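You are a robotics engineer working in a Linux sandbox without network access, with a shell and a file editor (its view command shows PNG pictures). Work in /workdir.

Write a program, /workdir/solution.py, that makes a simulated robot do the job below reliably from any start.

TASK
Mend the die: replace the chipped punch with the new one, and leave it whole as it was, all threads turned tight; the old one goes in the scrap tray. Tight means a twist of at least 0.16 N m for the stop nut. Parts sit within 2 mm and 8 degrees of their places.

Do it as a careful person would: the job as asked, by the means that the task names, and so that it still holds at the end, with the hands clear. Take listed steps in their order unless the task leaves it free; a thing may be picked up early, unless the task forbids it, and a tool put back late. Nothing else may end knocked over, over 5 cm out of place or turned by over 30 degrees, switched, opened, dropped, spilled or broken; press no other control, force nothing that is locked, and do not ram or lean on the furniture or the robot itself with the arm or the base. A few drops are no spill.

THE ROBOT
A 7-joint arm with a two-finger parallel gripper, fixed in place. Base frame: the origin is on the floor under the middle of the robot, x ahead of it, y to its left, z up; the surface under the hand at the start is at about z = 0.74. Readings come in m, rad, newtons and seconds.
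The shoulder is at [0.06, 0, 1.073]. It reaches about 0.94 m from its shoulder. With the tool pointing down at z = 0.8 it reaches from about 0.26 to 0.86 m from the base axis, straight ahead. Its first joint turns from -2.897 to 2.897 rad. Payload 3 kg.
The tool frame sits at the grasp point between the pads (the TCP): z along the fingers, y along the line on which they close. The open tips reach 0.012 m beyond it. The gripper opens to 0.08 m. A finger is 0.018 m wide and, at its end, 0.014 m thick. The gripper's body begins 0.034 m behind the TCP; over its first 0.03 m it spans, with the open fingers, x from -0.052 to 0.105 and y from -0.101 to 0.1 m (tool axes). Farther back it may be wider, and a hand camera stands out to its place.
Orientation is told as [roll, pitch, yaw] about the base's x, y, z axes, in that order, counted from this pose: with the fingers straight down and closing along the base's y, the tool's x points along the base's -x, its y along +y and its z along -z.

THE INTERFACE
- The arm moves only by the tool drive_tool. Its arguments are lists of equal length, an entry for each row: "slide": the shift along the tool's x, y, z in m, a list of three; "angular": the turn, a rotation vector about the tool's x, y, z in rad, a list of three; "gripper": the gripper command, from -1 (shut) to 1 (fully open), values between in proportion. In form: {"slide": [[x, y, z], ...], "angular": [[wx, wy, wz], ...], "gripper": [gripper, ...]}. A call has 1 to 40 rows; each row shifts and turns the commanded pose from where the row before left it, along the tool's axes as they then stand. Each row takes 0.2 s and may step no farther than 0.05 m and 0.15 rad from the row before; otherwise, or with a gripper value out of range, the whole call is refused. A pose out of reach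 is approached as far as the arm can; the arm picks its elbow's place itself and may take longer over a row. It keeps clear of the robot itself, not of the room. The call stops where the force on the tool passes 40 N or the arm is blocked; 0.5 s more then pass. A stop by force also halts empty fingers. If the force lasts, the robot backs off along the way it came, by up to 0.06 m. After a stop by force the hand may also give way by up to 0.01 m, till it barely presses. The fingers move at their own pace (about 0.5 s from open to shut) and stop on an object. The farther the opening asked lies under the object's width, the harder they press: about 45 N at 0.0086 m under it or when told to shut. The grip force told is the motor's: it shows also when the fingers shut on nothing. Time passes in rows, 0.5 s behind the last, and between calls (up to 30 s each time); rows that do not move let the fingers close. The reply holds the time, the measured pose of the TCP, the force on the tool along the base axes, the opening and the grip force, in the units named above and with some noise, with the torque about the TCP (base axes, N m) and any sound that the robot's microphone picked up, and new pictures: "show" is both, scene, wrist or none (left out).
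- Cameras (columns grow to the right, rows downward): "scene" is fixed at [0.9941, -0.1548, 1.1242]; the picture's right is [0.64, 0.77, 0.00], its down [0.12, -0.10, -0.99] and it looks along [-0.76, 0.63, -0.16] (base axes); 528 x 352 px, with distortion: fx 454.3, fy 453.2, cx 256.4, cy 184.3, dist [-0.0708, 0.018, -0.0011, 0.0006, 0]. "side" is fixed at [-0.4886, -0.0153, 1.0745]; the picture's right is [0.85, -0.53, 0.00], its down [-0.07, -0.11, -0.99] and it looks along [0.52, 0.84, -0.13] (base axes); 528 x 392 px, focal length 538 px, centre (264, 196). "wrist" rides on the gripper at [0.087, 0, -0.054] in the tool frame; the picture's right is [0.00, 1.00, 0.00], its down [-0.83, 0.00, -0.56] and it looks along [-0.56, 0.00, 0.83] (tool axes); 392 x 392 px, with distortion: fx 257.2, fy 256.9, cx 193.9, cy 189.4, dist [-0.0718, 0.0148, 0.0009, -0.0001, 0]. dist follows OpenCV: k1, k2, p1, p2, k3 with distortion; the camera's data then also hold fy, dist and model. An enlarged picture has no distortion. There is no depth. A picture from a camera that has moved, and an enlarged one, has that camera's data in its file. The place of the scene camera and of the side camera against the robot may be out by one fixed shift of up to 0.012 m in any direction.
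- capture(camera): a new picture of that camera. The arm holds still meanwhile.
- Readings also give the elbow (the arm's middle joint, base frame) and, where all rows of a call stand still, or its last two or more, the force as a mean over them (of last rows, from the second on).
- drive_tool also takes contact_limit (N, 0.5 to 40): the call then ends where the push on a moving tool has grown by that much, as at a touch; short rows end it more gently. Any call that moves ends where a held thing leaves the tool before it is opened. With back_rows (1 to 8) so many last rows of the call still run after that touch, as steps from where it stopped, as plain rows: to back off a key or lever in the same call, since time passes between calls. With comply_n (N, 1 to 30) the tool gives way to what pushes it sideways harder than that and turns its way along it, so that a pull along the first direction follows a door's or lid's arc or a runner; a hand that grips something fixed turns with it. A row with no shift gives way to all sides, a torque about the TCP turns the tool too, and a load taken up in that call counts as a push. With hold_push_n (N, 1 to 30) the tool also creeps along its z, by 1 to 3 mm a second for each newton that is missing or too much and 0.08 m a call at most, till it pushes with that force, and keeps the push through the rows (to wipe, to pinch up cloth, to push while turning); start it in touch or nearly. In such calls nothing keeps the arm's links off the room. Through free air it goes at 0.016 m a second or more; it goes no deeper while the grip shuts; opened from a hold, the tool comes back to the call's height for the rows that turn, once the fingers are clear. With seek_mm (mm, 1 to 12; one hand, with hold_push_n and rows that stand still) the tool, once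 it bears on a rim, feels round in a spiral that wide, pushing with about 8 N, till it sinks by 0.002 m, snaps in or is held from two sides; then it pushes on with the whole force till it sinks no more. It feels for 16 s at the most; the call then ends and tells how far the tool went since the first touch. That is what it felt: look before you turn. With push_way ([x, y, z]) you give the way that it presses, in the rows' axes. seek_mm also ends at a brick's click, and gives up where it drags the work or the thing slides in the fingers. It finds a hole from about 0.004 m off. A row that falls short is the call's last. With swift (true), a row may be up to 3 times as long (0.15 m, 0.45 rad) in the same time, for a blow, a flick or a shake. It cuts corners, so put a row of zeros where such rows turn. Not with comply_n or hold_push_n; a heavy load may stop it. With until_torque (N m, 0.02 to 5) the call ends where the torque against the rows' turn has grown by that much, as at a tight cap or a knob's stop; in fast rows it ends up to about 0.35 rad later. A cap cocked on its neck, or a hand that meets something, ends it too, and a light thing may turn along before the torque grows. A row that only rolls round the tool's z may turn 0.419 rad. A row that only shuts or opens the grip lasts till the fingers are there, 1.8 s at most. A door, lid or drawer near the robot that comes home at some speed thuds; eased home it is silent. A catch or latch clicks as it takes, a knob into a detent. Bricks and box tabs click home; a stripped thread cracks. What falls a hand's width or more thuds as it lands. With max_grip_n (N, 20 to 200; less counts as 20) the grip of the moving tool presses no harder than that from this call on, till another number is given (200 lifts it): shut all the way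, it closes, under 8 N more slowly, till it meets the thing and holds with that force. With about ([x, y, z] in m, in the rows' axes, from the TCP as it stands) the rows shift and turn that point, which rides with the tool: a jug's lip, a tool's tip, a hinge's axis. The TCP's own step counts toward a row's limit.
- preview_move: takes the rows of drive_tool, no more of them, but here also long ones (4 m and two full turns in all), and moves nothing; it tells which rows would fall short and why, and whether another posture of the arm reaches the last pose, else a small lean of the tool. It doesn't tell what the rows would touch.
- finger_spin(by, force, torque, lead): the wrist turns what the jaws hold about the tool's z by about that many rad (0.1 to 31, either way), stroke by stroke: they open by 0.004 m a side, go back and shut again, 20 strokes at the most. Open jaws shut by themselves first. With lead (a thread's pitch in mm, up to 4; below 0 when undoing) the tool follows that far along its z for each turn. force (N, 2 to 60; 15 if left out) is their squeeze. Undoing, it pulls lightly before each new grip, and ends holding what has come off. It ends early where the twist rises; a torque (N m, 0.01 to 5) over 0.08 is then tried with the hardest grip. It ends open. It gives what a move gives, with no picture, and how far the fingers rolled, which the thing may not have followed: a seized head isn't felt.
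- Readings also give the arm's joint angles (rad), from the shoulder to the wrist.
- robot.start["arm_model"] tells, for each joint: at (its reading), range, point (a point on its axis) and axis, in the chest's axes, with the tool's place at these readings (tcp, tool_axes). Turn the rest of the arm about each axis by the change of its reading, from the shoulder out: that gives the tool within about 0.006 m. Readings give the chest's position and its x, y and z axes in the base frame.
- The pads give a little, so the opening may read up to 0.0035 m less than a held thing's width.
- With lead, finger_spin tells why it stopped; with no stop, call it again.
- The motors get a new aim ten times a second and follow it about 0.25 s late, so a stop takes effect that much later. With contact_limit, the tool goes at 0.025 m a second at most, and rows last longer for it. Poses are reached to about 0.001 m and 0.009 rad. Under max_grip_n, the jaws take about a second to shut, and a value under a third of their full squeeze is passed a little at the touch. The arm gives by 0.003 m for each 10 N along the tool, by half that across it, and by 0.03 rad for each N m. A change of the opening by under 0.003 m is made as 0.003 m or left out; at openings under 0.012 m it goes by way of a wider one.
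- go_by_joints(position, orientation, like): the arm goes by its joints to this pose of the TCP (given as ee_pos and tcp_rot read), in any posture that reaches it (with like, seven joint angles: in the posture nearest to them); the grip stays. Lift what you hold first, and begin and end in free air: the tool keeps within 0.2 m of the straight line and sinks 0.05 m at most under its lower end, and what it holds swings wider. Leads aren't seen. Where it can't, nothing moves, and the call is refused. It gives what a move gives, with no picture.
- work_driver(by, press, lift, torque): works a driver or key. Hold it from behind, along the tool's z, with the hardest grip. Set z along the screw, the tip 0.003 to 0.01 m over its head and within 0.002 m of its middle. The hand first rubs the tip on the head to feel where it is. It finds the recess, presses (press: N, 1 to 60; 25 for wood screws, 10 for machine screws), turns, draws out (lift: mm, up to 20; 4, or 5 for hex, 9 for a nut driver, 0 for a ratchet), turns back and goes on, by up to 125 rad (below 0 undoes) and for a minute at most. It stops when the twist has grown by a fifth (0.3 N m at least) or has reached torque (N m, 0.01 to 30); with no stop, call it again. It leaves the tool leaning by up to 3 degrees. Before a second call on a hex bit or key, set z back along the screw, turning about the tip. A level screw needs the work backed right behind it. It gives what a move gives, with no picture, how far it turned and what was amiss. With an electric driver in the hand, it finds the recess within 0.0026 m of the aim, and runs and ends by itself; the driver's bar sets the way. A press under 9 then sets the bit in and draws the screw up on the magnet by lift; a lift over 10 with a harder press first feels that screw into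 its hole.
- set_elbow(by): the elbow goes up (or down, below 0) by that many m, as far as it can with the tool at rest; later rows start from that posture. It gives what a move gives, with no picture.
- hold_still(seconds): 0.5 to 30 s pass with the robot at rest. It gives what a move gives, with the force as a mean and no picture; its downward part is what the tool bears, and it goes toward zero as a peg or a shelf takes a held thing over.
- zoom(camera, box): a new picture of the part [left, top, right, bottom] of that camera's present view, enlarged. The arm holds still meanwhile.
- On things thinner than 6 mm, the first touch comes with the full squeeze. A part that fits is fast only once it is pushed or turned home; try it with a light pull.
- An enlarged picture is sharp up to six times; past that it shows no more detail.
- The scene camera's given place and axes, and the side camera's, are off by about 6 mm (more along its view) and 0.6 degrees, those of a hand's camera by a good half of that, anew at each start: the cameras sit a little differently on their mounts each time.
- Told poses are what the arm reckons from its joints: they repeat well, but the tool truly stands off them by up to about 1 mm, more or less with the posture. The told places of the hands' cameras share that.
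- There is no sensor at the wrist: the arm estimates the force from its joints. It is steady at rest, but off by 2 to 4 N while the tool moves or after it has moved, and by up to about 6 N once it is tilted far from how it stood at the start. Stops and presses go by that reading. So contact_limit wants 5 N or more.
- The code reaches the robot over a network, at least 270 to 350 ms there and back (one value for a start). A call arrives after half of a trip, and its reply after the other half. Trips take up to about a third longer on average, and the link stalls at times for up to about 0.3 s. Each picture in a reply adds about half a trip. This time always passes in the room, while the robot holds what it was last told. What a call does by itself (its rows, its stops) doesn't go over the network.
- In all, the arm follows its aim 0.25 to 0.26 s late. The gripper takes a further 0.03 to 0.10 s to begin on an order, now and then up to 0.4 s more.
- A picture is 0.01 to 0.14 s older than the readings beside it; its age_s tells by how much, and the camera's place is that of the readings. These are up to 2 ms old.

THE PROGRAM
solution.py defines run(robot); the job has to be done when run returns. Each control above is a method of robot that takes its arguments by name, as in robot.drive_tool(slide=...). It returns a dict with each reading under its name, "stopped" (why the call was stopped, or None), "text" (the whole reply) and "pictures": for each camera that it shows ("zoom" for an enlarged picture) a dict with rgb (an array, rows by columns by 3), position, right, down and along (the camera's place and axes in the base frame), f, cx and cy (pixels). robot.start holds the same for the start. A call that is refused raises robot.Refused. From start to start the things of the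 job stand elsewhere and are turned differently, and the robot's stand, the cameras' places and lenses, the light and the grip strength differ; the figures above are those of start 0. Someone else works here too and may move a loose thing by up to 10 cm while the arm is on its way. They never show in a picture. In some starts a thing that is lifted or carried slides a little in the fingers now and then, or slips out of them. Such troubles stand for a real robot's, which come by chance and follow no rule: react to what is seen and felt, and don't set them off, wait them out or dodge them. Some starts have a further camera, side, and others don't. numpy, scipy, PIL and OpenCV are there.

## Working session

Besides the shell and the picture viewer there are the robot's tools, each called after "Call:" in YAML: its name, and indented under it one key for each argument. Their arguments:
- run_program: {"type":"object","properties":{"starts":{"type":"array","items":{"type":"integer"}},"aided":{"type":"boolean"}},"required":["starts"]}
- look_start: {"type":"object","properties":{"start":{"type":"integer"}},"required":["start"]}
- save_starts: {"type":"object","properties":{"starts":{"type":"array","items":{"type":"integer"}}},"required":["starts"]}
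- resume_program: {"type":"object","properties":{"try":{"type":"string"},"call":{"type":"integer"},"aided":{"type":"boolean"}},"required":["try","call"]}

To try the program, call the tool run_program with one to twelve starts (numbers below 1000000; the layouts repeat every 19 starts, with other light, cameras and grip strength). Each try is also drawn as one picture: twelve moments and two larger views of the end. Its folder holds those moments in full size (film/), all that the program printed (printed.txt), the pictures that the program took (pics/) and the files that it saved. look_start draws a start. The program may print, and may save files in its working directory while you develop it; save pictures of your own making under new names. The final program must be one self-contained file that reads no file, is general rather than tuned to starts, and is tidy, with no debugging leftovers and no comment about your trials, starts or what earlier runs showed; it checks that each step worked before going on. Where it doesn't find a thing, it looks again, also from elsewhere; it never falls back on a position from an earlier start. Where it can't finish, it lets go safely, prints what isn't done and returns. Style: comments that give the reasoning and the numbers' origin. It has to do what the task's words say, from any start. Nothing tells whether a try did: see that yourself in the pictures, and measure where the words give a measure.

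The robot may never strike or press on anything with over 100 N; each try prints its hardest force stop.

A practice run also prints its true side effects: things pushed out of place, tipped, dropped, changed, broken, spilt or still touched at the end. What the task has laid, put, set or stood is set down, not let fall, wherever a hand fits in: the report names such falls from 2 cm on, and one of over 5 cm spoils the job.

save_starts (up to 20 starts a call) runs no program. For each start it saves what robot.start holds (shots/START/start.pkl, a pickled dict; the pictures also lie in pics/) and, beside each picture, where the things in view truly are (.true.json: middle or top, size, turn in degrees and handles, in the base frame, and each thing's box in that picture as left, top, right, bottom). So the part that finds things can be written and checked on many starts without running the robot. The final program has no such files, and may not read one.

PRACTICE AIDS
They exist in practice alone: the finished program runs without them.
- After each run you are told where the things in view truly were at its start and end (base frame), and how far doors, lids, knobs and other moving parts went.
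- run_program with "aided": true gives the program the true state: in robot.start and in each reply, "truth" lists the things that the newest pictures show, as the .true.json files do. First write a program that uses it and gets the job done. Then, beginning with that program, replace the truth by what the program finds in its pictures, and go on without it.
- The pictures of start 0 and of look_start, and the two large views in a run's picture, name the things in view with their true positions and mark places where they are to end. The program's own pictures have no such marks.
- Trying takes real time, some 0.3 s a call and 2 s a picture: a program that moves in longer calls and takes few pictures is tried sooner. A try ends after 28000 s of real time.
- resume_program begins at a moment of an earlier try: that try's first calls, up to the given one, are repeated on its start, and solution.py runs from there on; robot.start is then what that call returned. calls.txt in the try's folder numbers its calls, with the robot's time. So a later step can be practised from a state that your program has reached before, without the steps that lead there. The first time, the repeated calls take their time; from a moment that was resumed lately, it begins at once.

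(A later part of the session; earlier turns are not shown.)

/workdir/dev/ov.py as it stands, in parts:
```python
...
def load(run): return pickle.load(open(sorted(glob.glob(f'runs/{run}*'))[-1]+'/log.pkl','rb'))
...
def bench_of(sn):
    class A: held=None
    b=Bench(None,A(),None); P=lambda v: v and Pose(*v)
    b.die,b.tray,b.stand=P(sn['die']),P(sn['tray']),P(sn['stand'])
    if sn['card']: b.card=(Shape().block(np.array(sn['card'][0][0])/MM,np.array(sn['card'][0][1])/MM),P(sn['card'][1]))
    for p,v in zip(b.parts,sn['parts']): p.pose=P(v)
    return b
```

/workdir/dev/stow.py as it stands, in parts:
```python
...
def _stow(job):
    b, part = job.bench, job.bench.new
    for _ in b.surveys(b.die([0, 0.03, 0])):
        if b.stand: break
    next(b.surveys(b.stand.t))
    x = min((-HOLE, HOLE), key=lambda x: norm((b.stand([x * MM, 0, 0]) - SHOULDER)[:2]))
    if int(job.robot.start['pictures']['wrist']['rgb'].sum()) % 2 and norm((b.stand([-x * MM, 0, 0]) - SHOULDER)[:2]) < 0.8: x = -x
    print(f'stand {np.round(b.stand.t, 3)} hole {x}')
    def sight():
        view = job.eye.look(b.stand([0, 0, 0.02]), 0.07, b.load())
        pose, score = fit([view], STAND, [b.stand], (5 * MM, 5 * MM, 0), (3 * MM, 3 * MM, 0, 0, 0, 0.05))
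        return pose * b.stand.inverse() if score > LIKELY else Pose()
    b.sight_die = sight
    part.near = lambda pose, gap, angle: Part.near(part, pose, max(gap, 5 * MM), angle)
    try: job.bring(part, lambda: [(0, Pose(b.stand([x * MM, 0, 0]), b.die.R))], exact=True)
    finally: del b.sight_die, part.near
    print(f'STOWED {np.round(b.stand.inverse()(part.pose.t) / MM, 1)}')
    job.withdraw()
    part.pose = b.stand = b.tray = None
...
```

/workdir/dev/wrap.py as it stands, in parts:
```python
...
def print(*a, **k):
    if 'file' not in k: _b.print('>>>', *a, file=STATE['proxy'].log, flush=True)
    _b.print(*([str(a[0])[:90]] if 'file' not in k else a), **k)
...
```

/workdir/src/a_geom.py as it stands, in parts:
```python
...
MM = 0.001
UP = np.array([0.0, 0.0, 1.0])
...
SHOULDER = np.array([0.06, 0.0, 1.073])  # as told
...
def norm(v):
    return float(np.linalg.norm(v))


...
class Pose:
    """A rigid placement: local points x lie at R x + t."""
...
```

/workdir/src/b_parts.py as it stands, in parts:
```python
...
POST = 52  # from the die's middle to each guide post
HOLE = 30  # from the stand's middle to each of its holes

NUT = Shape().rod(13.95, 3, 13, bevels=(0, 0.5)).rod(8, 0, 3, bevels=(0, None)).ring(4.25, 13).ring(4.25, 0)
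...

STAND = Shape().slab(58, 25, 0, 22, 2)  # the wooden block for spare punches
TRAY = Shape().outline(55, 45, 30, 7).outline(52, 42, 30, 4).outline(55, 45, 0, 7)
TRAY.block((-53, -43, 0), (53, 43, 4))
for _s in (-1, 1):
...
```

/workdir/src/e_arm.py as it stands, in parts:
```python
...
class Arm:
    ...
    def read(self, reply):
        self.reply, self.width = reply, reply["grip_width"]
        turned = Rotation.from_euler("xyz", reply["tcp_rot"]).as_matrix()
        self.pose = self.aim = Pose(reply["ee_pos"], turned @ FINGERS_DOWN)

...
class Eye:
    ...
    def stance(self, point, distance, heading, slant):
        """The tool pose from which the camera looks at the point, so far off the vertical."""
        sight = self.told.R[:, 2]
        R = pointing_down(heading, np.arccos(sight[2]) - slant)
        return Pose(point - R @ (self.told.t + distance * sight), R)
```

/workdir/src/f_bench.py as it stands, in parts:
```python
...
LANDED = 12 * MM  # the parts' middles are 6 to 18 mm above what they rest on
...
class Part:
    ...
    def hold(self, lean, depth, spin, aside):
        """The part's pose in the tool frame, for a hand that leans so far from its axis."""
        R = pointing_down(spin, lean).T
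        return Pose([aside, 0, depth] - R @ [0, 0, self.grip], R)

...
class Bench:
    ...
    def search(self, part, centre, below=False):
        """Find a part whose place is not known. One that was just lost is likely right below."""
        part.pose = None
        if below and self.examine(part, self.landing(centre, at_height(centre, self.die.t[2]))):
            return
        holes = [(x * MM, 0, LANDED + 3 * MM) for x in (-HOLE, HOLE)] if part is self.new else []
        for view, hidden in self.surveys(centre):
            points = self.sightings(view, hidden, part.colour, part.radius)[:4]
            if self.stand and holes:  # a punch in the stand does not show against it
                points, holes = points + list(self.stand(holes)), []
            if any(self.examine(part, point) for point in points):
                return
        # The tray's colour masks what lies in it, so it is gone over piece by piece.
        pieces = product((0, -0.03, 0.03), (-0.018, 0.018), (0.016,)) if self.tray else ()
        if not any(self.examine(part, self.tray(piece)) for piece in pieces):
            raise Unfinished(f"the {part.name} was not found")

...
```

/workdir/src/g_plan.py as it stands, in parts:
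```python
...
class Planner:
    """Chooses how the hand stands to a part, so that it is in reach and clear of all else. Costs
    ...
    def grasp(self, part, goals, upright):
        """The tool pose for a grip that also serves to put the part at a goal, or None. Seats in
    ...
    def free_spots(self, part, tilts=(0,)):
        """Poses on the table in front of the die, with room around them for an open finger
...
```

Call:
run_program:
  starts: [0,1,2,3,5,6,7,9]

```text
start 0: the program ran to its end; ended at 674 s after 352 calls; force stops 0; side effects: none; picture: runs/027_start0/film.png
truly, at the start (base frame, m): die ring middle [-0.01, 0.76, 0.769], turned 0.0 degrees; die spring middle [-0.062, 0.76, 0.778], turned 0.0 degrees; die spring middle [0.042, 0.759, 0.778], turned 0.0 degrees; punch plate middle [-0.01, 0.76, 0.803], turned 0.0 degrees; punch middle [0.135, 0.714, 0.758], turned -125.0 degrees; backing pad middle [-0.01, 0.76, 0.824], turned 0.0 degrees; shank plate middle [-0.01, 0.76, 0.847], turned 0.0 degrees; stop nut middle [-0.062, 0.76, 0.847], turned 0.0 degrees; stop nut middle [0.042, 0.759, 0.847], turned 0.0 degrees; chipped punch middle [-0.01, 0.76, 0.804], turned 0.0 degrees; die scrap top [0.325, 0.779, 0.744], turned 0.0 degrees
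truly, at the end (base frame, m): die ring middle [-0.01, 0.76, 0.769], turned 0.0 degrees; die spring middle [-0.062, 0.76, 0.778], turned 0.0 degrees; die spring middle [0.042, 0.759, 0.778], turned 0.0 degrees; punch plate middle [-0.01, 0.76, 0.803], turned 0.0 degrees; punch middle [-0.009, 0.649, 0.751], turned 135.0 degrees; backing pad middle [-0.01, 0.76, 0.824], turned 0.0 degrees; shank plate middle [-0.01, 0.76, 0.847], turned 0.0 degrees; stop nut middle [-0.062, 0.76, 0.847], turned 0.0 degrees; stop nut middle [0.042, 0.759, 0.847], turned 0.0 degrees; chipped punch middle [-0.01, 0.76, 0.804], turned 0.0 degrees; punch stand middle [0.18, 0.859, 0.751], turned 0.0 degrees; die leaflet middle [-0.081, 1.024, 0.873], turned 4.0 degrees; scrap tray middle [0.325, 0.779, 0.755], turned 0.0 degrees
stand [0.181 0.859 0.741] hole -30
new punch: it is not where it should be
Stopped: the new punch would not go to its place. Not done: stow; refind; take out.

start 1: the program ran to its end; ended at 498 s after 235 calls; force stops 0; side effects: none; picture: runs/027_start1/film.png
truly, at the start (base frame, m): die ring middle [0.659, 0.21, 0.769], turned -90.0 degrees; die spring middle [0.659, 0.262, 0.778], turned -90.0 degrees; die spring middle [0.659, 0.158, 0.778], turned -90.0 degrees; punch plate middle [0.66, 0.21, 0.803], turned -90.0 degrees; punch middle [0.752, 0.316, 0.758], turned 132.0 degrees; backing pad middle [0.66, 0.21, 0.824], turned -90.0 degrees; shank plate middle [0.66, 0.21, 0.847], turned -90.0 degrees; stop nut middle [0.659, 0.262, 0.847], turned -90.0 degrees; stop nut middle [0.66, 0.158, 0.847], turned -90.0 degrees; chipped punch middle [0.66, 0.21, 0.804], turned -90.0 degrees; die scrap top [0.679, -0.125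, 0.744], turned -90.0 degrees
truly, at the end (base frame, m): die ring middle [0.659, 0.21, 0.769], turned -90.0 degrees; die spring middle [0.659, 0.262, 0.778], turned -90.0 degrees; die spring middle [0.659, 0.158, 0.778], turned -90.0 degrees; punch plate middle [0.66, 0.21, 0.803], turned -90.0 degrees; punch middle [0.55, 0.211, 0.758], turned 128.0 degrees; backing pad middle [0.66, 0.21, 0.824], turned -90.0 degrees; shank plate middle [0.66, 0.21, 0.847], turned -90.0 degrees; stop nut middle [0.659, 0.262, 0.847], turned -90.0 degrees; stop nut middle [0.66, 0.158, 0.847], turned -90.0 degrees; chipped punch middle [0.66, 0.21, 0.804], turned -90.0 degrees; die scrap top [0.679, -0.125, 0.744], turned -90.0 degrees; punch stand middle [0.771, 0.025, 0.751], turned -103.0 degrees; die leaflet middle [0.915, 0.192, 0.873], turned -88.0 degrees; scrap tray middle [0.679, -0.125, 0.755], turned -90.0 degrees
stand [0.759 0.019 0.74 ] hole -30
new punch: it stopped 4.6 mm above its place
new punch: it stopped 4.5 mm above its place
new punch: it stopped 4.5 mm above its place
new punch: it stopped 6.2 mm above its place
new punch: it stopped 4.5 mm above its place
new punch: it stopped 5.8 mm above its place
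new punch: it stopped 4.6 mm above its place
new punch: it stopped 6.5 mm above its place
Stopped: the new punch would not go to its place. Not done: stow; refind; take out.

start 2: the program ran to its end; ended at 558 s after 252 calls; force stops 1, the hardest at 40 N; side effects: none; picture: runs/027_start2/film.png
truly, at the start (base frame, m): die ring middle [0.659, 0.41, 0.769], turned -90.0 degrees; die spring middle [0.659, 0.462, 0.778], turned -90.0 degrees; die spring middle [0.659, 0.358, 0.778], turned -90.0 degrees; punch plate middle [0.66, 0.41, 0.803], turned -90.0 degrees; punch middle [0.788, 0.329, 0.758], turned -145.0 degrees; backing pad middle [0.66, 0.41, 0.824], turned -90.0 degrees; shank plate middle [0.66, 0.41, 0.847], turned -90.0 degrees; stop nut middle [0.659, 0.462, 0.847], turned -90.0 degrees; stop nut middle [0.659, 0.358, 0.847], turned -90.0 degrees; chipped punch middle [0.66, 0.41, 0.804], turned -90.0 degrees; die scrap top [0.679, 0.075, 0.744], turned -90.0 degrees
truly, at the end (base frame, m): die ring middle [0.659, 0.41, 0.769], turned -90.0 degrees; die spring middle [0.659, 0.462, 0.778], turned -90.0 degrees; die spring middle [0.659, 0.358, 0.778], turned -90.0 degrees; punch plate middle [0.66, 0.41, 0.803], turned -90.0 degrees; punch middle [0.552, 0.41, 0.758], turned -4.0 degrees; backing pad middle [0.66, 0.41, 0.824], turned -90.0 degrees; shank plate middle [0.66, 0.41, 0.847], turned -90.0 degrees; stop nut middle [0.659, 0.462, 0.847], turned -90.0 degrees; stop nut middle [0.659, 0.358, 0.847], turned -90.0 degrees; chipped punch middle [0.66, 0.41, 0.804], turned -90.0 degrees; die scrap top [0.679, 0.075, 0.744], turned -90.0 degrees; punch stand middle [0.771, 0.226, 0.751], turned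 -107.0 degrees; die leaflet middle [0.933, 0.428, 0.873], turned -86.0 degrees; scrap tray middle [0.679, 0.075, 0.755], turned -90.0 degrees
stand [0.76  0.221 0.741] hole -30
new punch: it stopped 4.5 mm above its place
new punch: it stopped 5.6 mm above its place
new punch: it stopped 5.3 mm above its place
new punch: it stopped 5.7 mm above its place
new punch: it stopped 5.1 mm above its place
new punch: it stopped 6.1 mm above its place
new punch: it is not where it should be
new punch: the arm can't get there
Stopped: the new punch would not go to its place. Not done: stow; refind; take out.

start 3: the program ran to its end; ended at 498 s after 223 calls; force stops 0; side effects: none; picture: runs/027_start3/film.png
truly, at the start (base frame, m): die ring middle [0.65, -0.353, 0.769], turned -135.0 degrees; die spring middle [0.687, -0.316, 0.778], turned -135.0 degrees; die spring middle [0.613, -0.39, 0.778], turned -135.0 degrees; punch plate middle [0.65, -0.353, 0.803], turned -135.0 degrees; punch middle [0.491, -0.442, 0.758], turned 7.0 degrees; backing pad middle [0.65, -0.353, 0.824], turned -135.0 degrees; shank plate middle [0.65, -0.353, 0.847], turned -135.0 degrees; stop nut middle [0.687, -0.316, 0.847], turned -135.0 degrees; stop nut middle [0.613, -0.39, 0.847], turned -135.0 degrees; chipped punch middle [0.65, -0.353, 0.804], turned -135.0 degrees; die scrap top [0.427, -0.604, 0.744], turned -135.0 degrees
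truly, at the end (base frame, m): die ring middle [0.65, -0.353, 0.769], turned -135.0 degrees; die spring middle [0.687, -0.316, 0.778], turned -135.0 degrees; die spring middle [0.613, -0.39, 0.778], turned -135.0 degrees; punch plate middle [0.65, -0.353, 0.803], turned -135.0 degrees; punch middle [0.572, -0.276, 0.758], turned 7.0 degrees; backing pad middle [0.65, -0.353, 0.824], turned -135.0 degrees; shank plate middle [0.65, -0.353, 0.847], turned -135.0 degrees; stop nut middle [0.687, -0.316, 0.847], turned -135.0 degrees; stop nut middle [0.613, -0.39, 0.847], turned -135.0 degrees; chipped punch middle [0.65, -0.353, 0.804], turned -135.0 degrees; die scrap top [0.427, -0.604, 0.744], turned -135.0 degrees; punch stand middle [0.593, -0.56, 0.751], turned -138.0 degrees; die leaflet middle [0.76, -0.62, 0.873], turned -128.0 degrees; scrap tray middle [0.427, -0.604, 0.755], turned -135.0 degrees
stand [ 0.586 -0.558  0.74 ] hole 30
new punch: it stopped 6.0 mm above its place
new punch: it stopped 6.6 mm above its place
new punch: it stopped 5.4 mm above its place
new punch: it stopped 6.1 mm above its place
new punch: it stopped 5.8 mm above its place
new punch: it stopped 5.8 mm above its place
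new punch: it stopped 5.3 mm above its place
new punch: it stopped 6.0 mm above its place
Stopped: the new punch would not go to its place. Not done: stow; refind; take out.

start 5: the program ran to its end; ended at 566 s after 263 calls; force stops 0; side effects: none; picture: runs/027_start5/film.png
truly, at the start (base frame, m): die ring middle [0.659, 0.41, 0.769], turned -90.0 degrees; die spring middle [0.659, 0.462, 0.778], turned -90.0 degrees; die spring middle [0.659, 0.358, 0.778], turned -90.0 degrees; punch plate middle [0.659, 0.41, 0.803], turned -90.0 degrees; punch middle [0.711, 0.365, 0.758], turned -63.0 degrees; backing pad middle [0.659, 0.41, 0.824], turned -90.0 degrees; shank plate middle [0.659, 0.41, 0.847], turned -90.0 degrees; stop nut middle [0.659, 0.462, 0.847], turned -90.0 degrees; stop nut middle [0.659, 0.358, 0.847], turned -90.0 degrees; chipped punch middle [0.659, 0.41, 0.804], turned -90.0 degrees; die scrap top [0.641, 0.242, 0.744], turned -14.0 degrees; scrap tray middle [0.641, 0.242, 0.755], turned -14.0 degrees
truly, at the end (base frame, m): die ring middle [0.659, 0.41, 0.769], turned -90.0 degrees; die spring middle [0.659, 0.462, 0.778], turned -90.0 degrees; die spring middle [0.659, 0.358, 0.778], turned -90.0 degrees; punch plate middle [0.659, 0.41, 0.803], turned -90.0 degrees; punch middle [0.55, 0.41, 0.758], turned -43.0 degrees; backing pad middle [0.659, 0.41, 0.824], turned -90.0 degrees; shank plate middle [0.659, 0.41, 0.847], turned -90.0 degrees; stop nut middle [0.659, 0.462, 0.847], turned -90.0 degrees; stop nut middle [0.659, 0.358, 0.847], turned -90.0 degrees; chipped punch middle [0.659, 0.41, 0.804], turned -90.0 degrees; die scrap top [0.641, 0.242, 0.744], turned -14.0 degrees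; scrap tray middle [0.641, 0.242, 0.755], turned -14.0 degrees; punch stand middle [0.764, 0.223, 0.751], turned -99.0 degrees; die leaflet middle [0.897, 0.361, 0.873], turned -90.0 degrees
stand [0.76 0.22 0.74] hole -30
new punch: it stopped 5.6 mm above its place
new punch: it stopped 6.8 mm above its place
new punch: it stopped 5.6 mm above its place
new punch: it stopped 7.0 mm above its place
new punch: stopped in row 6: the held thing left the tool; the commanded pose is now the m
new punch: it stopped 5.9 mm above its place
new punch: it stopped 6.5 mm above its place
Stopped: the new punch would not go to its place. Not done: stow; refind; take out.

start 6: the program ran to its end; ended at 482 s after 303 calls; force stops 0; side effects: none; picture: runs/027_start6/film.png
truly, at the start (base frame, m): die ring middle [0.459, 0.615, 0.769], turned -45.0 degrees; die spring middle [0.423, 0.652, 0.778], turned -45.0 degrees; die spring middle [0.496, 0.578, 0.778], turned -45.0 degrees; punch plate middle [0.459, 0.615, 0.803], turned -45.0 degrees; punch middle [0.648, 0.47, 0.758], turned -62.0 degrees; backing pad middle [0.459, 0.615, 0.824], turned -45.0 degrees; shank plate middle [0.459, 0.615, 0.847], turned -45.0 degrees; stop nut middle [0.423, 0.652, 0.847], turned -45.0 degrees; stop nut middle [0.496, 0.578, 0.847], turned -45.0 degrees; chipped punch middle [0.459, 0.615, 0.804], turned -45.0 degrees; die scrap top [0.71, 0.392, 0.744], turned -45.0 degrees
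truly, at the end (base frame, m): die ring middle [0.459, 0.615, 0.769], turned -45.0 degrees; die spring middle [0.423, 0.652, 0.778], turned -45.0 degrees; die spring middle [0.496, 0.578, 0.778], turned -45.0 degrees; punch plate middle [0.459, 0.615, 0.803], turned -45.0 degrees; punch middle [0.381, 0.537, 0.758], turned -59.0 degrees; backing pad middle [0.459, 0.615, 0.824], turned -45.0 degrees; shank plate middle [0.459, 0.615, 0.847], turned -45.0 degrees; stop nut middle [0.423, 0.652, 0.847], turned -45.0 degrees; stop nut middle [0.496, 0.578, 0.847], turned -45.0 degrees; chipped punch middle [0.459, 0.615, 0.804], turned -45.0 degrees; die scrap top [0.71, 0.392, 0.744], turned -45.0 degrees; die leaflet middle [0.502, 0.825, 0.873], turned -45.0 degrees; punch stand middle [0.664, 0.551, 0.751], turned -45.0 degrees; scrap tray middle [0.71, 0.392, 0.755], turned -45.0 degrees
stand [0.665 0.551 0.741] hole 30
Stopped: the new punch would not go to its place. Not done: stow; refind; take out.

start 7: the program ran to its end; ended at 510 s after 311 calls; force stops 0; side effects: none; picture: runs/027_start7/film.png
truly, at the start (base frame, m): die ring middle [0.759, 0.21, 0.769], turned -90.0 degrees; die spring middle [0.759, 0.262, 0.778], turned -90.0 degrees; die spring middle [0.759, 0.158, 0.778], turned -90.0 degrees; punch plate middle [0.76, 0.21, 0.803], turned -90.0 degrees; punch middle [0.86, 0.252, 0.758], turned 110.0 degrees; backing pad middle [0.76, 0.21, 0.824], turned -90.0 degrees; shank plate middle [0.76, 0.21, 0.847], turned -90.0 degrees; stop nut middle [0.76, 0.262, 0.847], turned -90.0 degrees; stop nut middle [0.76, 0.158, 0.847], turned -90.0 degrees; chipped punch middle [0.76, 0.21, 0.804], turned -90.0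 degrees; die scrap top [0.735, 0.039, 0.744], turned -39.0 degrees
truly, at the end (base frame, m): die ring middle [0.759, 0.21, 0.769], turned -90.0 degrees; die spring middle [0.759, 0.262, 0.778], turned -90.0 degrees; die spring middle [0.759, 0.158, 0.778], turned -90.0 degrees; punch plate middle [0.76, 0.21, 0.803], turned -90.0 degrees; punch middle [0.65, 0.21, 0.758], turned -74.0 degrees; backing pad middle [0.76, 0.21, 0.824], turned -90.0 degrees; shank plate middle [0.76, 0.21, 0.847], turned -90.0 degrees; stop nut middle [0.76, 0.262, 0.847], turned -90.0 degrees; stop nut middle [0.76, 0.158, 0.847], turned -90.0 degrees; chipped punch middle [0.76, 0.21, 0.804], turned -90.0 degrees; die scrap top [0.735, 0.039, 0.744], turned -39.0 degrees; scrap tray middle [0.735, 0.039, 0.755], turned -39.0 degrees; punch stand middle [0.86, 0.02, 0.751], turned -90.0 degrees; die leaflet middle [1.011, 0.177, 0.873], turned -90.0 degrees
stand [0.86  0.021 0.741] hole -30
Stopped: the new punch would not go to its place. Not done: stow; refind; take out.

start 9: the program ran to its end; ended at 472 s after 303 calls; force stops 0; side effects: none; picture: runs/027_start9/film.png
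truly, at the start (base frame, m): die ring middle [0.759, 0.31, 0.769], turned -90.0 degrees; die spring middle [0.759, 0.362, 0.778], turned -90.0 degrees; die spring middle [0.759, 0.258, 0.778], turned -90.0 degrees; punch plate middle [0.76, 0.31, 0.803], turned -90.0 degrees; punch middle [0.654, 0.196, 0.758], turned 157.0 degrees; backing pad middle [0.76, 0.31, 0.824], turned -90.0 degrees; shank plate middle [0.76, 0.31, 0.847], turned -90.0 degrees; stop nut middle [0.76, 0.362, 0.847], turned -90.0 degrees; stop nut middle [0.76, 0.258, 0.847], turned -90.0 degrees; chipped punch middle [0.76, 0.31, 0.804], turned -90.0 degrees; die scrap top [0.779, -0.025, 0.744], turned -90.0 degrees
truly, at the end (base frame, m): die ring middle [0.759, 0.31, 0.769], turned -90.0 degrees; die spring middle [0.759, 0.362, 0.778], turned -90.0 degrees; die spring middle [0.759, 0.258, 0.778], turned -90.0 degrees; punch plate middle [0.76, 0.31, 0.803], turned -90.0 degrees; punch middle [0.65, 0.309, 0.758], turned 155.0 degrees; backing pad middle [0.76, 0.31, 0.824], turned -90.0 degrees; shank plate middle [0.76, 0.31, 0.847], turned -90.0 degrees; stop nut middle [0.76, 0.362, 0.847], turned -90.0 degrees; stop nut middle [0.76, 0.258, 0.847], turned -90.0 degrees; chipped punch middle [0.76, 0.31, 0.804], turned -90.0 degrees; die scrap top [0.779, -0.025, 0.744], turned -90.0 degrees; punch stand middle [0.86, 0.12, 0.751], turned -90.0 degrees; die leaflet middle [1.033, 0.224, 0.873], turned -96.0 degrees; scrap tray middle [0.779, -0.025, 0.755], turned -90.0 degrees
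stand [0.859 0.119 0.741] hole -30
Stopped: the new punch would not go to its place. Not done: stow; refind; take out.
```

```bash
cd /workdir && cat dev/tr.py; cat dev/seq.py; ls runs/027_start5; grep -n "step\|>>>\|   fit" runs/027_start6/trace.txt | sed -n 1,60p | cut -c1-200
```

```text
import sys,re
run,st=sys.argv[1:3]; pat=sys.argv[3]; A=int(sys.argv[4]); B=int(sys.argv[5])
L=open(f'runs/{run}_start{st}/trace.txt').read().split('\n')
def short(l):
    l=re.sub(r"\{\}|None|drive_tool |zoom |; the commanded pose is now the measured one",'',l)
    l=re.sub(r" M \[[^\]]*\]",'',l) if len(sys.argv)<7 else l
    l=l.replace('the force on the tool changed by as much as was asked','TOUCH').replace(', ',',')
    return re.sub(r' +',' ',l)[:230]
last=-1
for i,l in enumerate(L):
    if re.search(pat,l):
        for k in range(max(i-A,last+1),min(i+B+1,len(L))):
            if 'preview_move' not in L[k] and not re.match(r'\d+ zoom',L[k]): print(short(L[k]))
            last=k
        print('..')
import sys,glob,cv2,numpy as np
d,a,b=sys.argv[1],int(sys.argv[2]),int(sys.argv[3]); ims=[]
for p in sorted(glob.glob(d+'/pics/*zoom.png'),key=lambda p:int(p.split('/')[-1].split('_')[0])):
    n=int(p.split('/')[-1].split('_')[0])
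    if a<=n<=b:
        im=cv2.resize(cv2.imread(p),(260,260),interpolation=cv2.INTER_AREA); cv2.putText(im,str(n),(3,16),0,0.55,(0,255,255),1); ims.append(im)
while len(ims)%6: ims.append(ims[0]*0)
cv2.imwrite(sys.argv[4],np.vstack([np.hstack(ims[i:i+6]) for i in range(0,len(ims),6)])); print(len(ims))
calls.txt
film
film.png
log.pkl
pics
printed.txt
snaps.pkl
solution.py
state.pkl
trace.txt
1:--- step find the die, the tray and the new punch
7:   fit find_die WHOLE 0.86 at [0.4575 0.6109 0.7407] moved [0.7 1.5 0.7] tilt 0.2 turn [-0.1 -0.2 13.9]
12:   fit measure_die WHOLE 0.86 at [0.4556 0.6166 0.7412] moved [-1.9  5.7  1.2] tilt 0.4 turn [-0.3  0.3  0. ]
18:   fit measure_die WHOLE 0.83 at [0.457  0.6115 0.7394] moved [-0.5  0.6 -0.6] tilt 0.6 turn [-0.6 -0.1  0. ]
24:   fit measure_die WHOLE 0.87 at [0.4574 0.6119 0.741 ] moved [-0.1  1.   1. ] tilt 0.2 turn [-0.1 -0.2  0. ]
29:   fit measure_die WHOLE 0.86 at [0.4635 0.612  0.7411] moved [6.  1.2 1.1] tilt 0.6 turn [ 0.3 -0.5 -0. ]
34:   fit measure_die WHOLE 0.84 at [0.4628 0.6172 0.7408] moved [5.3 6.3 0.8] tilt 0.1 turn [ 0.1 -0.   0. ]
39:   fit spot_block STAND 0.93 at [0.6647 0.5505 0.7408] moved [-2.2  1.3  0. ] tilt 0.0 turn [  0.    0.  134.6]
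45:   fit any_pose PUNCH 0.86 at [0.6487 0.4703 0.7414] moved [-1.7  5.   1.2] tilt 0.3 turn [ 0.3 -0.1 -0. ]
46:   fit any_pose PUNCH 0.35 at [0.655  0.4762 0.7766] moved [ 4.5 11.   0.4] tilt 177.4 turn [-0.1 -2.6  0. ]
47:   fit any_pose PUNCH 0.48 at [0.6771 0.4967 0.7461] moved [40.9 17.2 -1.9] tilt 78.9 turn [ 88.5   1.2 -18.7]
53:   fit spot_block TRAY 0.92 at [0.7111 0.3917 0.7408] moved [-2.  -3.5  0. ] tilt 0.0 turn [  0.    0.  134.7]
54:   fit spot_block STAND 0.92 at [0.6655 0.5514 0.7408] moved [ 0.3 -0.7  0. ] tilt 0.0 turn [  0.    0.  135.5]
59:   fit spot_block STAND 0.93 at [0.6648 0.5504 0.7408] moved [-2.1  1.2  0. ] tilt 0.0 turn [  0.    0.  134.5]
64:   fit spot_block TRAY 0.92 at [0.7105 0.3916 0.7408] moved [-3.  -6.3  0. ] tilt 0.0 turn [  0.    0.  134.5]
65:   fit spot_block STAND 0.92 at [0.665  0.5511 0.7408] moved [ 0.  -0.5  0. ] tilt 0.0 turn [  0.    0.  134.8]
66:>>> stand [0.665 0.551 0.741] hole 30
71:   fit see PUNCH 0.87 at [0.6486 0.4703 0.7414] moved [-0.1  0.  -0. ] tilt 0.4 turn [ 0.4 -0.1  0. ]
75:   fit see_hold PUNCH 0.88 at [0.6489 0.4698 0.7414] moved [ 0.2 -0.5  0. ] tilt 0.5 turn [0.3 0.4 0. ]
79:   fit see_hold PUNCH 0.73 at [0.6485 0.47   0.8873] moved [0.3 0.2 0.1] tilt 0.5 turn [-0. -0.  0.]
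83:   fit spot_block STAND 0.92 at [0.6656 0.5498 0.7408] moved [-5.1  1.1  0. ] tilt 0.0 turn [  0.    0.  135.1]
86:   fit see_hold PUNCH 0.78 at [0.3815 0.5376 0.771 ] moved [-0.1 -0.2  0. ] tilt 0.1 turn [-0.1 -0.1 -0. ]
92:   fit see PUNCH 0.76 at [0.3819 0.5377 0.7408] moved [0.  0.5 0. ] tilt 0.4 turn [ 0.4 -0.  -0. ]
98:   fit see PUNCH 0.74 at [0.3816 0.5374 0.741 ] moved [-0.3 -0.3  0.2] tilt 0.4 turn [ 0.4 -0.   0. ]
102:   fit see_hold PUNCH 0.82 at [0.3815 0.5373 0.7413] moved [-0.1 -0.1  0.3] tilt 0.3 turn [0.2 0.2 0. ]
106:   fit see_hold PUNCH 0.81 at [0.3816 0.5371 0.8875] moved [ 0.2 -0.4  0.1] tilt 0.3 turn [-0.1  0.   0. ]
110:   fit spot_block STAND 0.92 at [0.6652 0.5497 0.7408] moved [-6.9  0.4  0. ] tilt 0.0 turn [  0.   0. 135.]
113:   fit see_hold PUNCH 0.77 at [0.382  0.5365 0.7705] moved [-0.2 -0.1 -0.4] tilt 0.2 turn [ 0.1 -0.1 -0. ]
119:   fit see PUNCH 0.75 at [0.3833 0.5378 0.741 ] moved [1.4 0.5 0.2] tilt 0.4 turn [ 0.4 -0.  -0. ]
125:   fit see PUNCH 0.74 at [0.3832 0.5378 0.7409] moved [-0.1  0.  -0. ] tilt 0.3 turn [ 0.3 -0.   0. ]
129:   fit see_hold PUNCH 0.83 at [0.3829 0.5376 0.741 ] moved [-0.3 -0.2  0.1] tilt 0.2 turn [ 0.2 -0.1 -0. ]
133:   fit see_hold PUNCH 0.81 at [0.3838 0.5372 0.889 ] moved [0.2 0.1 0.2] tilt 0.2 turn [ 0.1  0.  -0. ]
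137:   fit spot_block STAND 0.92 at [0.6658 0.5502 0.7408] moved [-5.5  1.1  0. ] tilt 0.0 turn [  0.    0.  134.7]
140:   fit see_hold PUNCH 0.79 at [0.3815 0.538  0.7703] moved [-0.2 -0.1  0.5] tilt 0.1 turn [-0.  -0.2 -0. ]
146:   fit see PUNCH 0.73 at [0.3828 0.5385 0.741 ] moved [1.  1.2 0.2] tilt 0.3 turn [ 0.3 -0.  -0. ]
152:   fit see PUNCH 0.75 at [0.3829 0.5384 0.7407] moved [ 0.1 -0.  -0.3] tilt 0.3 turn [ 0.3 -0.   0. ]
156:   fit see_hold PUNCH 0.83 at [0.3822 0.5383 0.7411] moved [-0.7 -0.1  0.4] tilt 0.3 turn [ 0.2 -0.1 -0. ]
160:   fit see_hold PUNCH 0.81 at [0.3822 0.5383 0.8883] moved [-0.   0.1  0.4] tilt 0.2 turn [-0.  0. -0.]
164:   fit spot_block STAND 0.92 at [0.666  0.55   0.7408] moved [-5.7  1.   0. ] tilt 0.0 turn [  0.    0.  134.8]
167:   fit see_hold PUNCH 0.78 at [0.3814 0.5367 0.7702] moved [ 0.4 -0.   0.1] tilt 0.2 turn [ 0.1 -0.1 -0. ]
173:   fit see PUNCH 0.74 at [0.3809 0.5375 0.7409] moved [-1.   0.2  0.2] tilt 0.3 turn [ 0.3 -0.   0. ]
179:   fit see PUNCH 0.75 at [0.381  0.5377 0.7409] moved [ 0.2  0.3 -0.1] tilt 0.3 turn [ 0.3 -0.  -0. ]
183:   fit see_hold PUNCH 0.83 at [0.3809 0.5374 0.7408] moved [-0.1 -0.3 -0.1] tilt 0.2 turn [0.2 0.1 0. ]
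187:   fit see_hold PUNCH 0.81 at [0.3808 0.5368 0.8884] moved [ 0.1 -0.3 -0.1] tilt 0.2 turn [-0.  0.  0.]
191:   fit spot_block STAND 0.92 at [0.6656 0.55   0.7408] moved [-6.5  0.7  0. ] tilt 0.0 turn [  0.    0.  134.9]
194:   fit see_hold PUNCH 0.79 at [0.3814 0.5368 0.7707] moved [-0.3  0.1  0.5] tilt 0.0 turn [ 0.1 -0.1 -0. ]
200:   fit see PUNCH 0.73 at [0.3825 0.5378 0.741 ] moved [0.6 0.6 0.2] tilt 0.4 turn [ 0.4 -0.  -0. ]
206:   fit see PUNCH 0.75 at [0.3824 0.5379 0.7408] moved [-0.1  0.  -0.2] tilt 0.3 turn [ 0.3 -0.1  0. ]
210:   fit see_hold PUNCH 0.83 at [0.3821 0.5376 0.741 ] moved [-0.3 -0.2  0.2] tilt 0.4 turn [0.4 0.1 0. ]
214:   fit see_hold PUNCH 0.81 at [0.3815 0.5377 0.8887] moved [-0.4 -0.   0.1] tilt 0.3 turn [-0.  0. -0.]
218:   fit spot_block STAND 0.93 at [0.6654 0.5501 0.7408] moved [-6.   0.4  0. ] tilt 0.0 turn [  0.    0.  134.8]
221:   fit see_hold PUNCH 0.78 at [0.3823 0.537  0.7702] moved [ 0.4 -0.3  0.1] tilt 0.3 turn [ 0.1 -0.1 -0. ]
227:   fit see PUNCH 0.77 at [0.3814 0.5378 0.7409] moved [-0.4  0.5  0.1] tilt 0.4 turn [ 0.4 -0.  -0. ]
233:   fit see PUNCH 0.73 at [0.3816 0.5375 0.741 ] moved [ 0.1 -0.3  0.1] tilt 0.4 turn [ 0.4 -0.1  0. ]
237:   fit see_hold PUNCH 0.81 at [0.3812 0.5374 0.7412] moved [-0.4 -0.   0.2] tilt 0.2 turn [ 0.1 -0.2 -0. ]
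241:   fit see_hold PUNCH 0.79 at [0.3812 0.5376 0.8872] moved [ 0.2  0.1 -0.1] tilt 0.1 turn [ 0.1 -0.1 -0. ]
245:   fit spot_block STAND 0.92 at [0.6658 0.5504 0.7408] moved [-6.3  0.7  0. ] tilt 0.0 turn [  0.    0.  134.7]
248:   fit see_hold PUNCH 0.79 at [0.3818 0.5369 0.771 ] moved [-0.2 -0.5  0. ] tilt 0.3 turn [-0.  -0.1 -0. ]
254:   fit see PUNCH 0.74 at [0.3827 0.5382 0.741 ] moved [0.8 0.9 0.2] tilt 0.4 turn [ 0.4 -0.  -0. ]
260:   fit see PUNCH 0.75 at [0.3825 0.5381 0.7408] moved [-0.2 -0.1 -0.2] tilt 0.3 turn [ 0.3 -0.   0. ]
```

View /workdir/runs/027_start5/film.png

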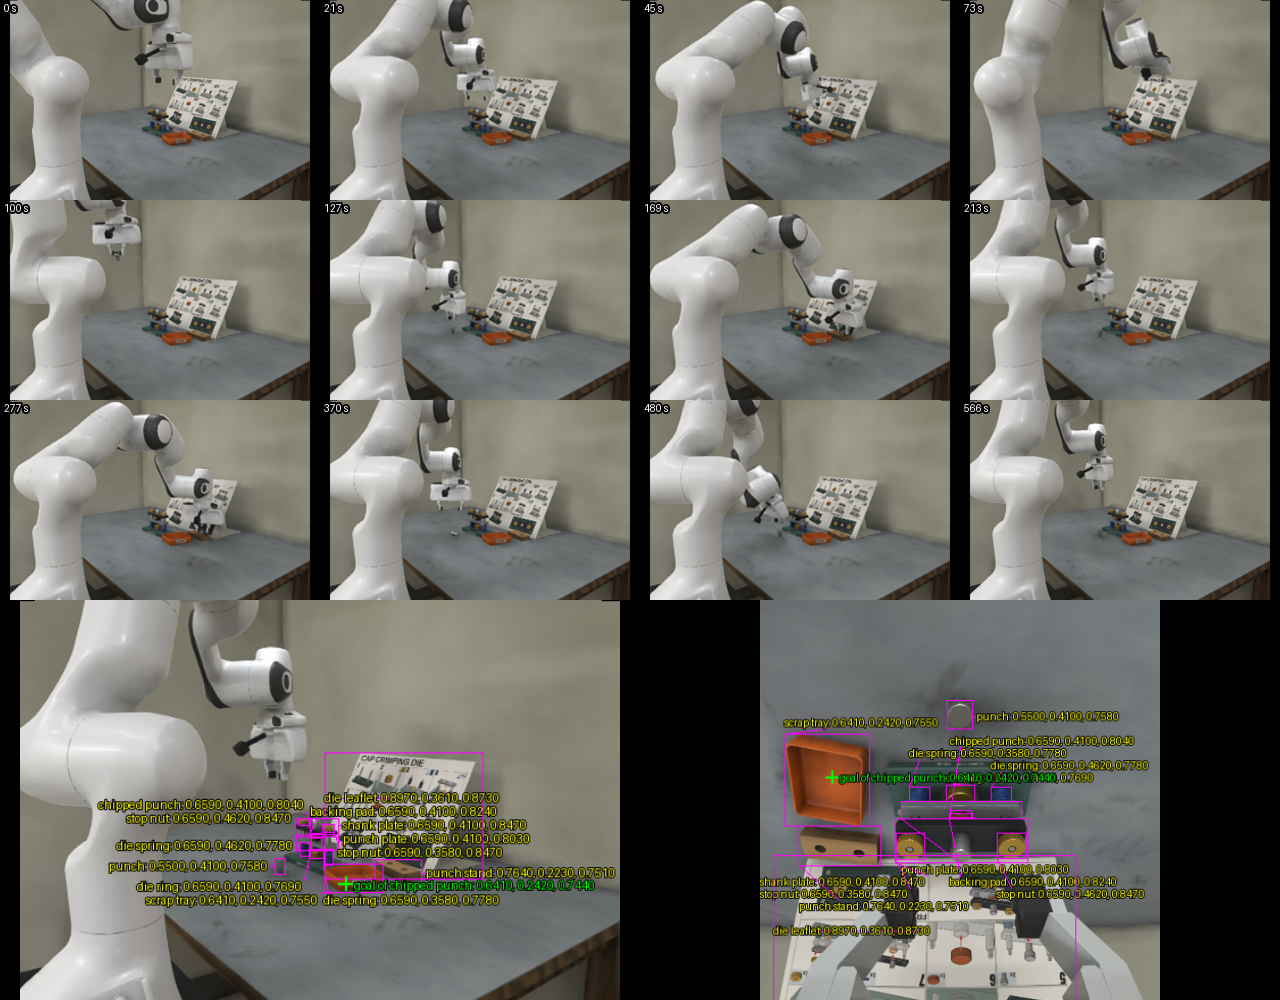

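```bash
cd /workdir && cat > dev/t32.py <<'E'
exec(open('dev/ov.py').read())
L=pickle.load(open('dev/layouts.pkl','rb'))
for k in range(19):
    b=bench_of(L[k]); pl=Planner(b); out=[]
    if b.stand is None: print(k,'no stand'); continue
    for x in (-30,30):
        pose=Pose(b.stand([x*MM,0,5*MM]),b.die.R); b.new.pose=pose
        up=pl.stance(b.new,[(0,pose)],b.new.hold(0,b.new.depth,0,0))
        g=pl.grasp(b.new,pl.free_spots(b.new),False)
        out.append((round(norm((pose.t-SHOULDER)[:2]),3),bool(up),g and round(np.degrees(np.pi-g.tilt))))
    print(k,out)
E
OMP_NUM_THREADS=1 python dev/t32.py
```

```text
0 [(0.864, False, 24), (0.872, False, 28)]
1 [(0.699, True, 0), (0.701, True, 0)]
2 [(0.725, True, 0), (0.743, True, 0)]
3 [(0.769, True, 0), (0.768, True, 0)]
4 [(0.652, True, 0), (0.661, True, 0)]
5 [(0.723, True, 0), (0.741, True, 0)]
6 [(0.82, False, 8), (0.817, False, 8)]
7 [(0.8, False, 4), (0.801, False, 4)]
8 [(0.699, True, 0), (0.701, True, 0)]
9 [(0.805, False, 4), (0.814, False, 8)]
10 [(0.664, True, 0), (0.679, True, 0)]
11 [(0.765, True, 0), (0.742, True, 0)]
12 [(0.88, False, 36), (0.871, False, 28)]
13 [(0.709, True, 0), (0.702, True, 0)]
14 [(0.806, False, 4), (0.8, False, 4)]
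15 [(0.815, False, 8), (0.82, False, 8)]
16 [(0.773, True, 0), (0.805, False, 4)]
17 [(0.804, False, 4), (0.813, False, 8)]
18 [(0.706, True, 0), (0.715, True, 0)]
```

```bash
cd /workdir && python - <<'E'
p='src/f_bench.py'; s=open(p).read()
s=s.replace("holes = [(x * MM, 0, LANDED + 3 * MM) for x in (-HOLE, HOLE)] if part is self.new else []","holes = [hole + LANDED * UP for hole in HOLES] if part is self.new else []")
open(p,'w').write(s)
p='src/b_parts.py'; s=open(p).read()
s=s.replace("HOLE = 30  # from the stand's middle to each of its holes\n","")
s=s.replace("  # the wooden block for spare punches\n","  # the wooden block for spare punches\nHOLES = np.array([(-30, 0, 5), (30, 0, 5)]) * MM  # the floors of its two holes\n")
open(p,'w').write(s)
p='dev/stow.py'; s=open(p).read()
s=s.replace("HOLE","30").replace("Pose(b.stand([x * MM, 0, 0]), b.die.R)","Pose(b.stand([x * MM, 0, 5 * MM]), b.die.R)")
open(p,'w').write(s)
E
diff -ru dev/src_026 src; ./mk.sh dev dev/stow.py
```

```text
diff -ru dev/src_026/b_parts.py src/b_parts.py
--- dev/src_026/b_parts.py	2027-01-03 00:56:28.026464602 +0000
+++ src/b_parts.py	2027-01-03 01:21:21.843777593 +0000
@@ -22,6 +22,7 @@
 WHOLE = Shape().join(FRAME).join(PAD, z=78).join(PLATE, z=90).join(NUT, POST, z=101).join(NUT, -POST, z=101)
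 
 STAND = Shape().slab(58, 25, 0, 22, 2)  # the wooden block for spare punches
+HOLES = np.array([(-30, 0, 5), (30, 0, 5)]) * MM  # the floors of its two holes
 TRAY = Shape().outline(55, 45, 30, 7).outline(52, 42, 30, 4).outline(55, 45, 0, 7)
 TRAY.block((-53, -43, 0), (53, 43, 4))
 for _s in (-1, 1):
diff -ru dev/src_026/f_bench.py src/f_bench.py
--- dev/src_026/f_bench.py	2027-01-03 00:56:28.029342334 +0000
+++ src/f_bench.py	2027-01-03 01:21:21.843219623 +0000
@@ -210,9 +210,12 @@
         part.pose = None
         if below and self.examine(part, self.landing(centre, at_height(centre, self.die.t[2]))):
             return
+        holes = [hole + LANDED * UP for hole in HOLES] if part is self.new else []
         for view, hidden in self.surveys(centre):
-            points = self.sightings(view, hidden, part.colour, part.radius)
-            if any(self.examine(part, point) for point in points[:4]):
+            points = self.sightings(view, hidden, part.colour, part.radius)[:4]
+            if self.stand and holes:  # a punch in the stand does not show against it
+                points, holes = points + list(self.stand(holes)), []
+            if any(self.examine(part, point) for point in points):
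                 return
         # The tray's colour masks what lies in it, so it is gone over piece by piece.
         pieces = product((0, -0.03, 0.03), (-0.018, 0.018), (0.016,)) if self.tray else ()
1627 solution.py
```

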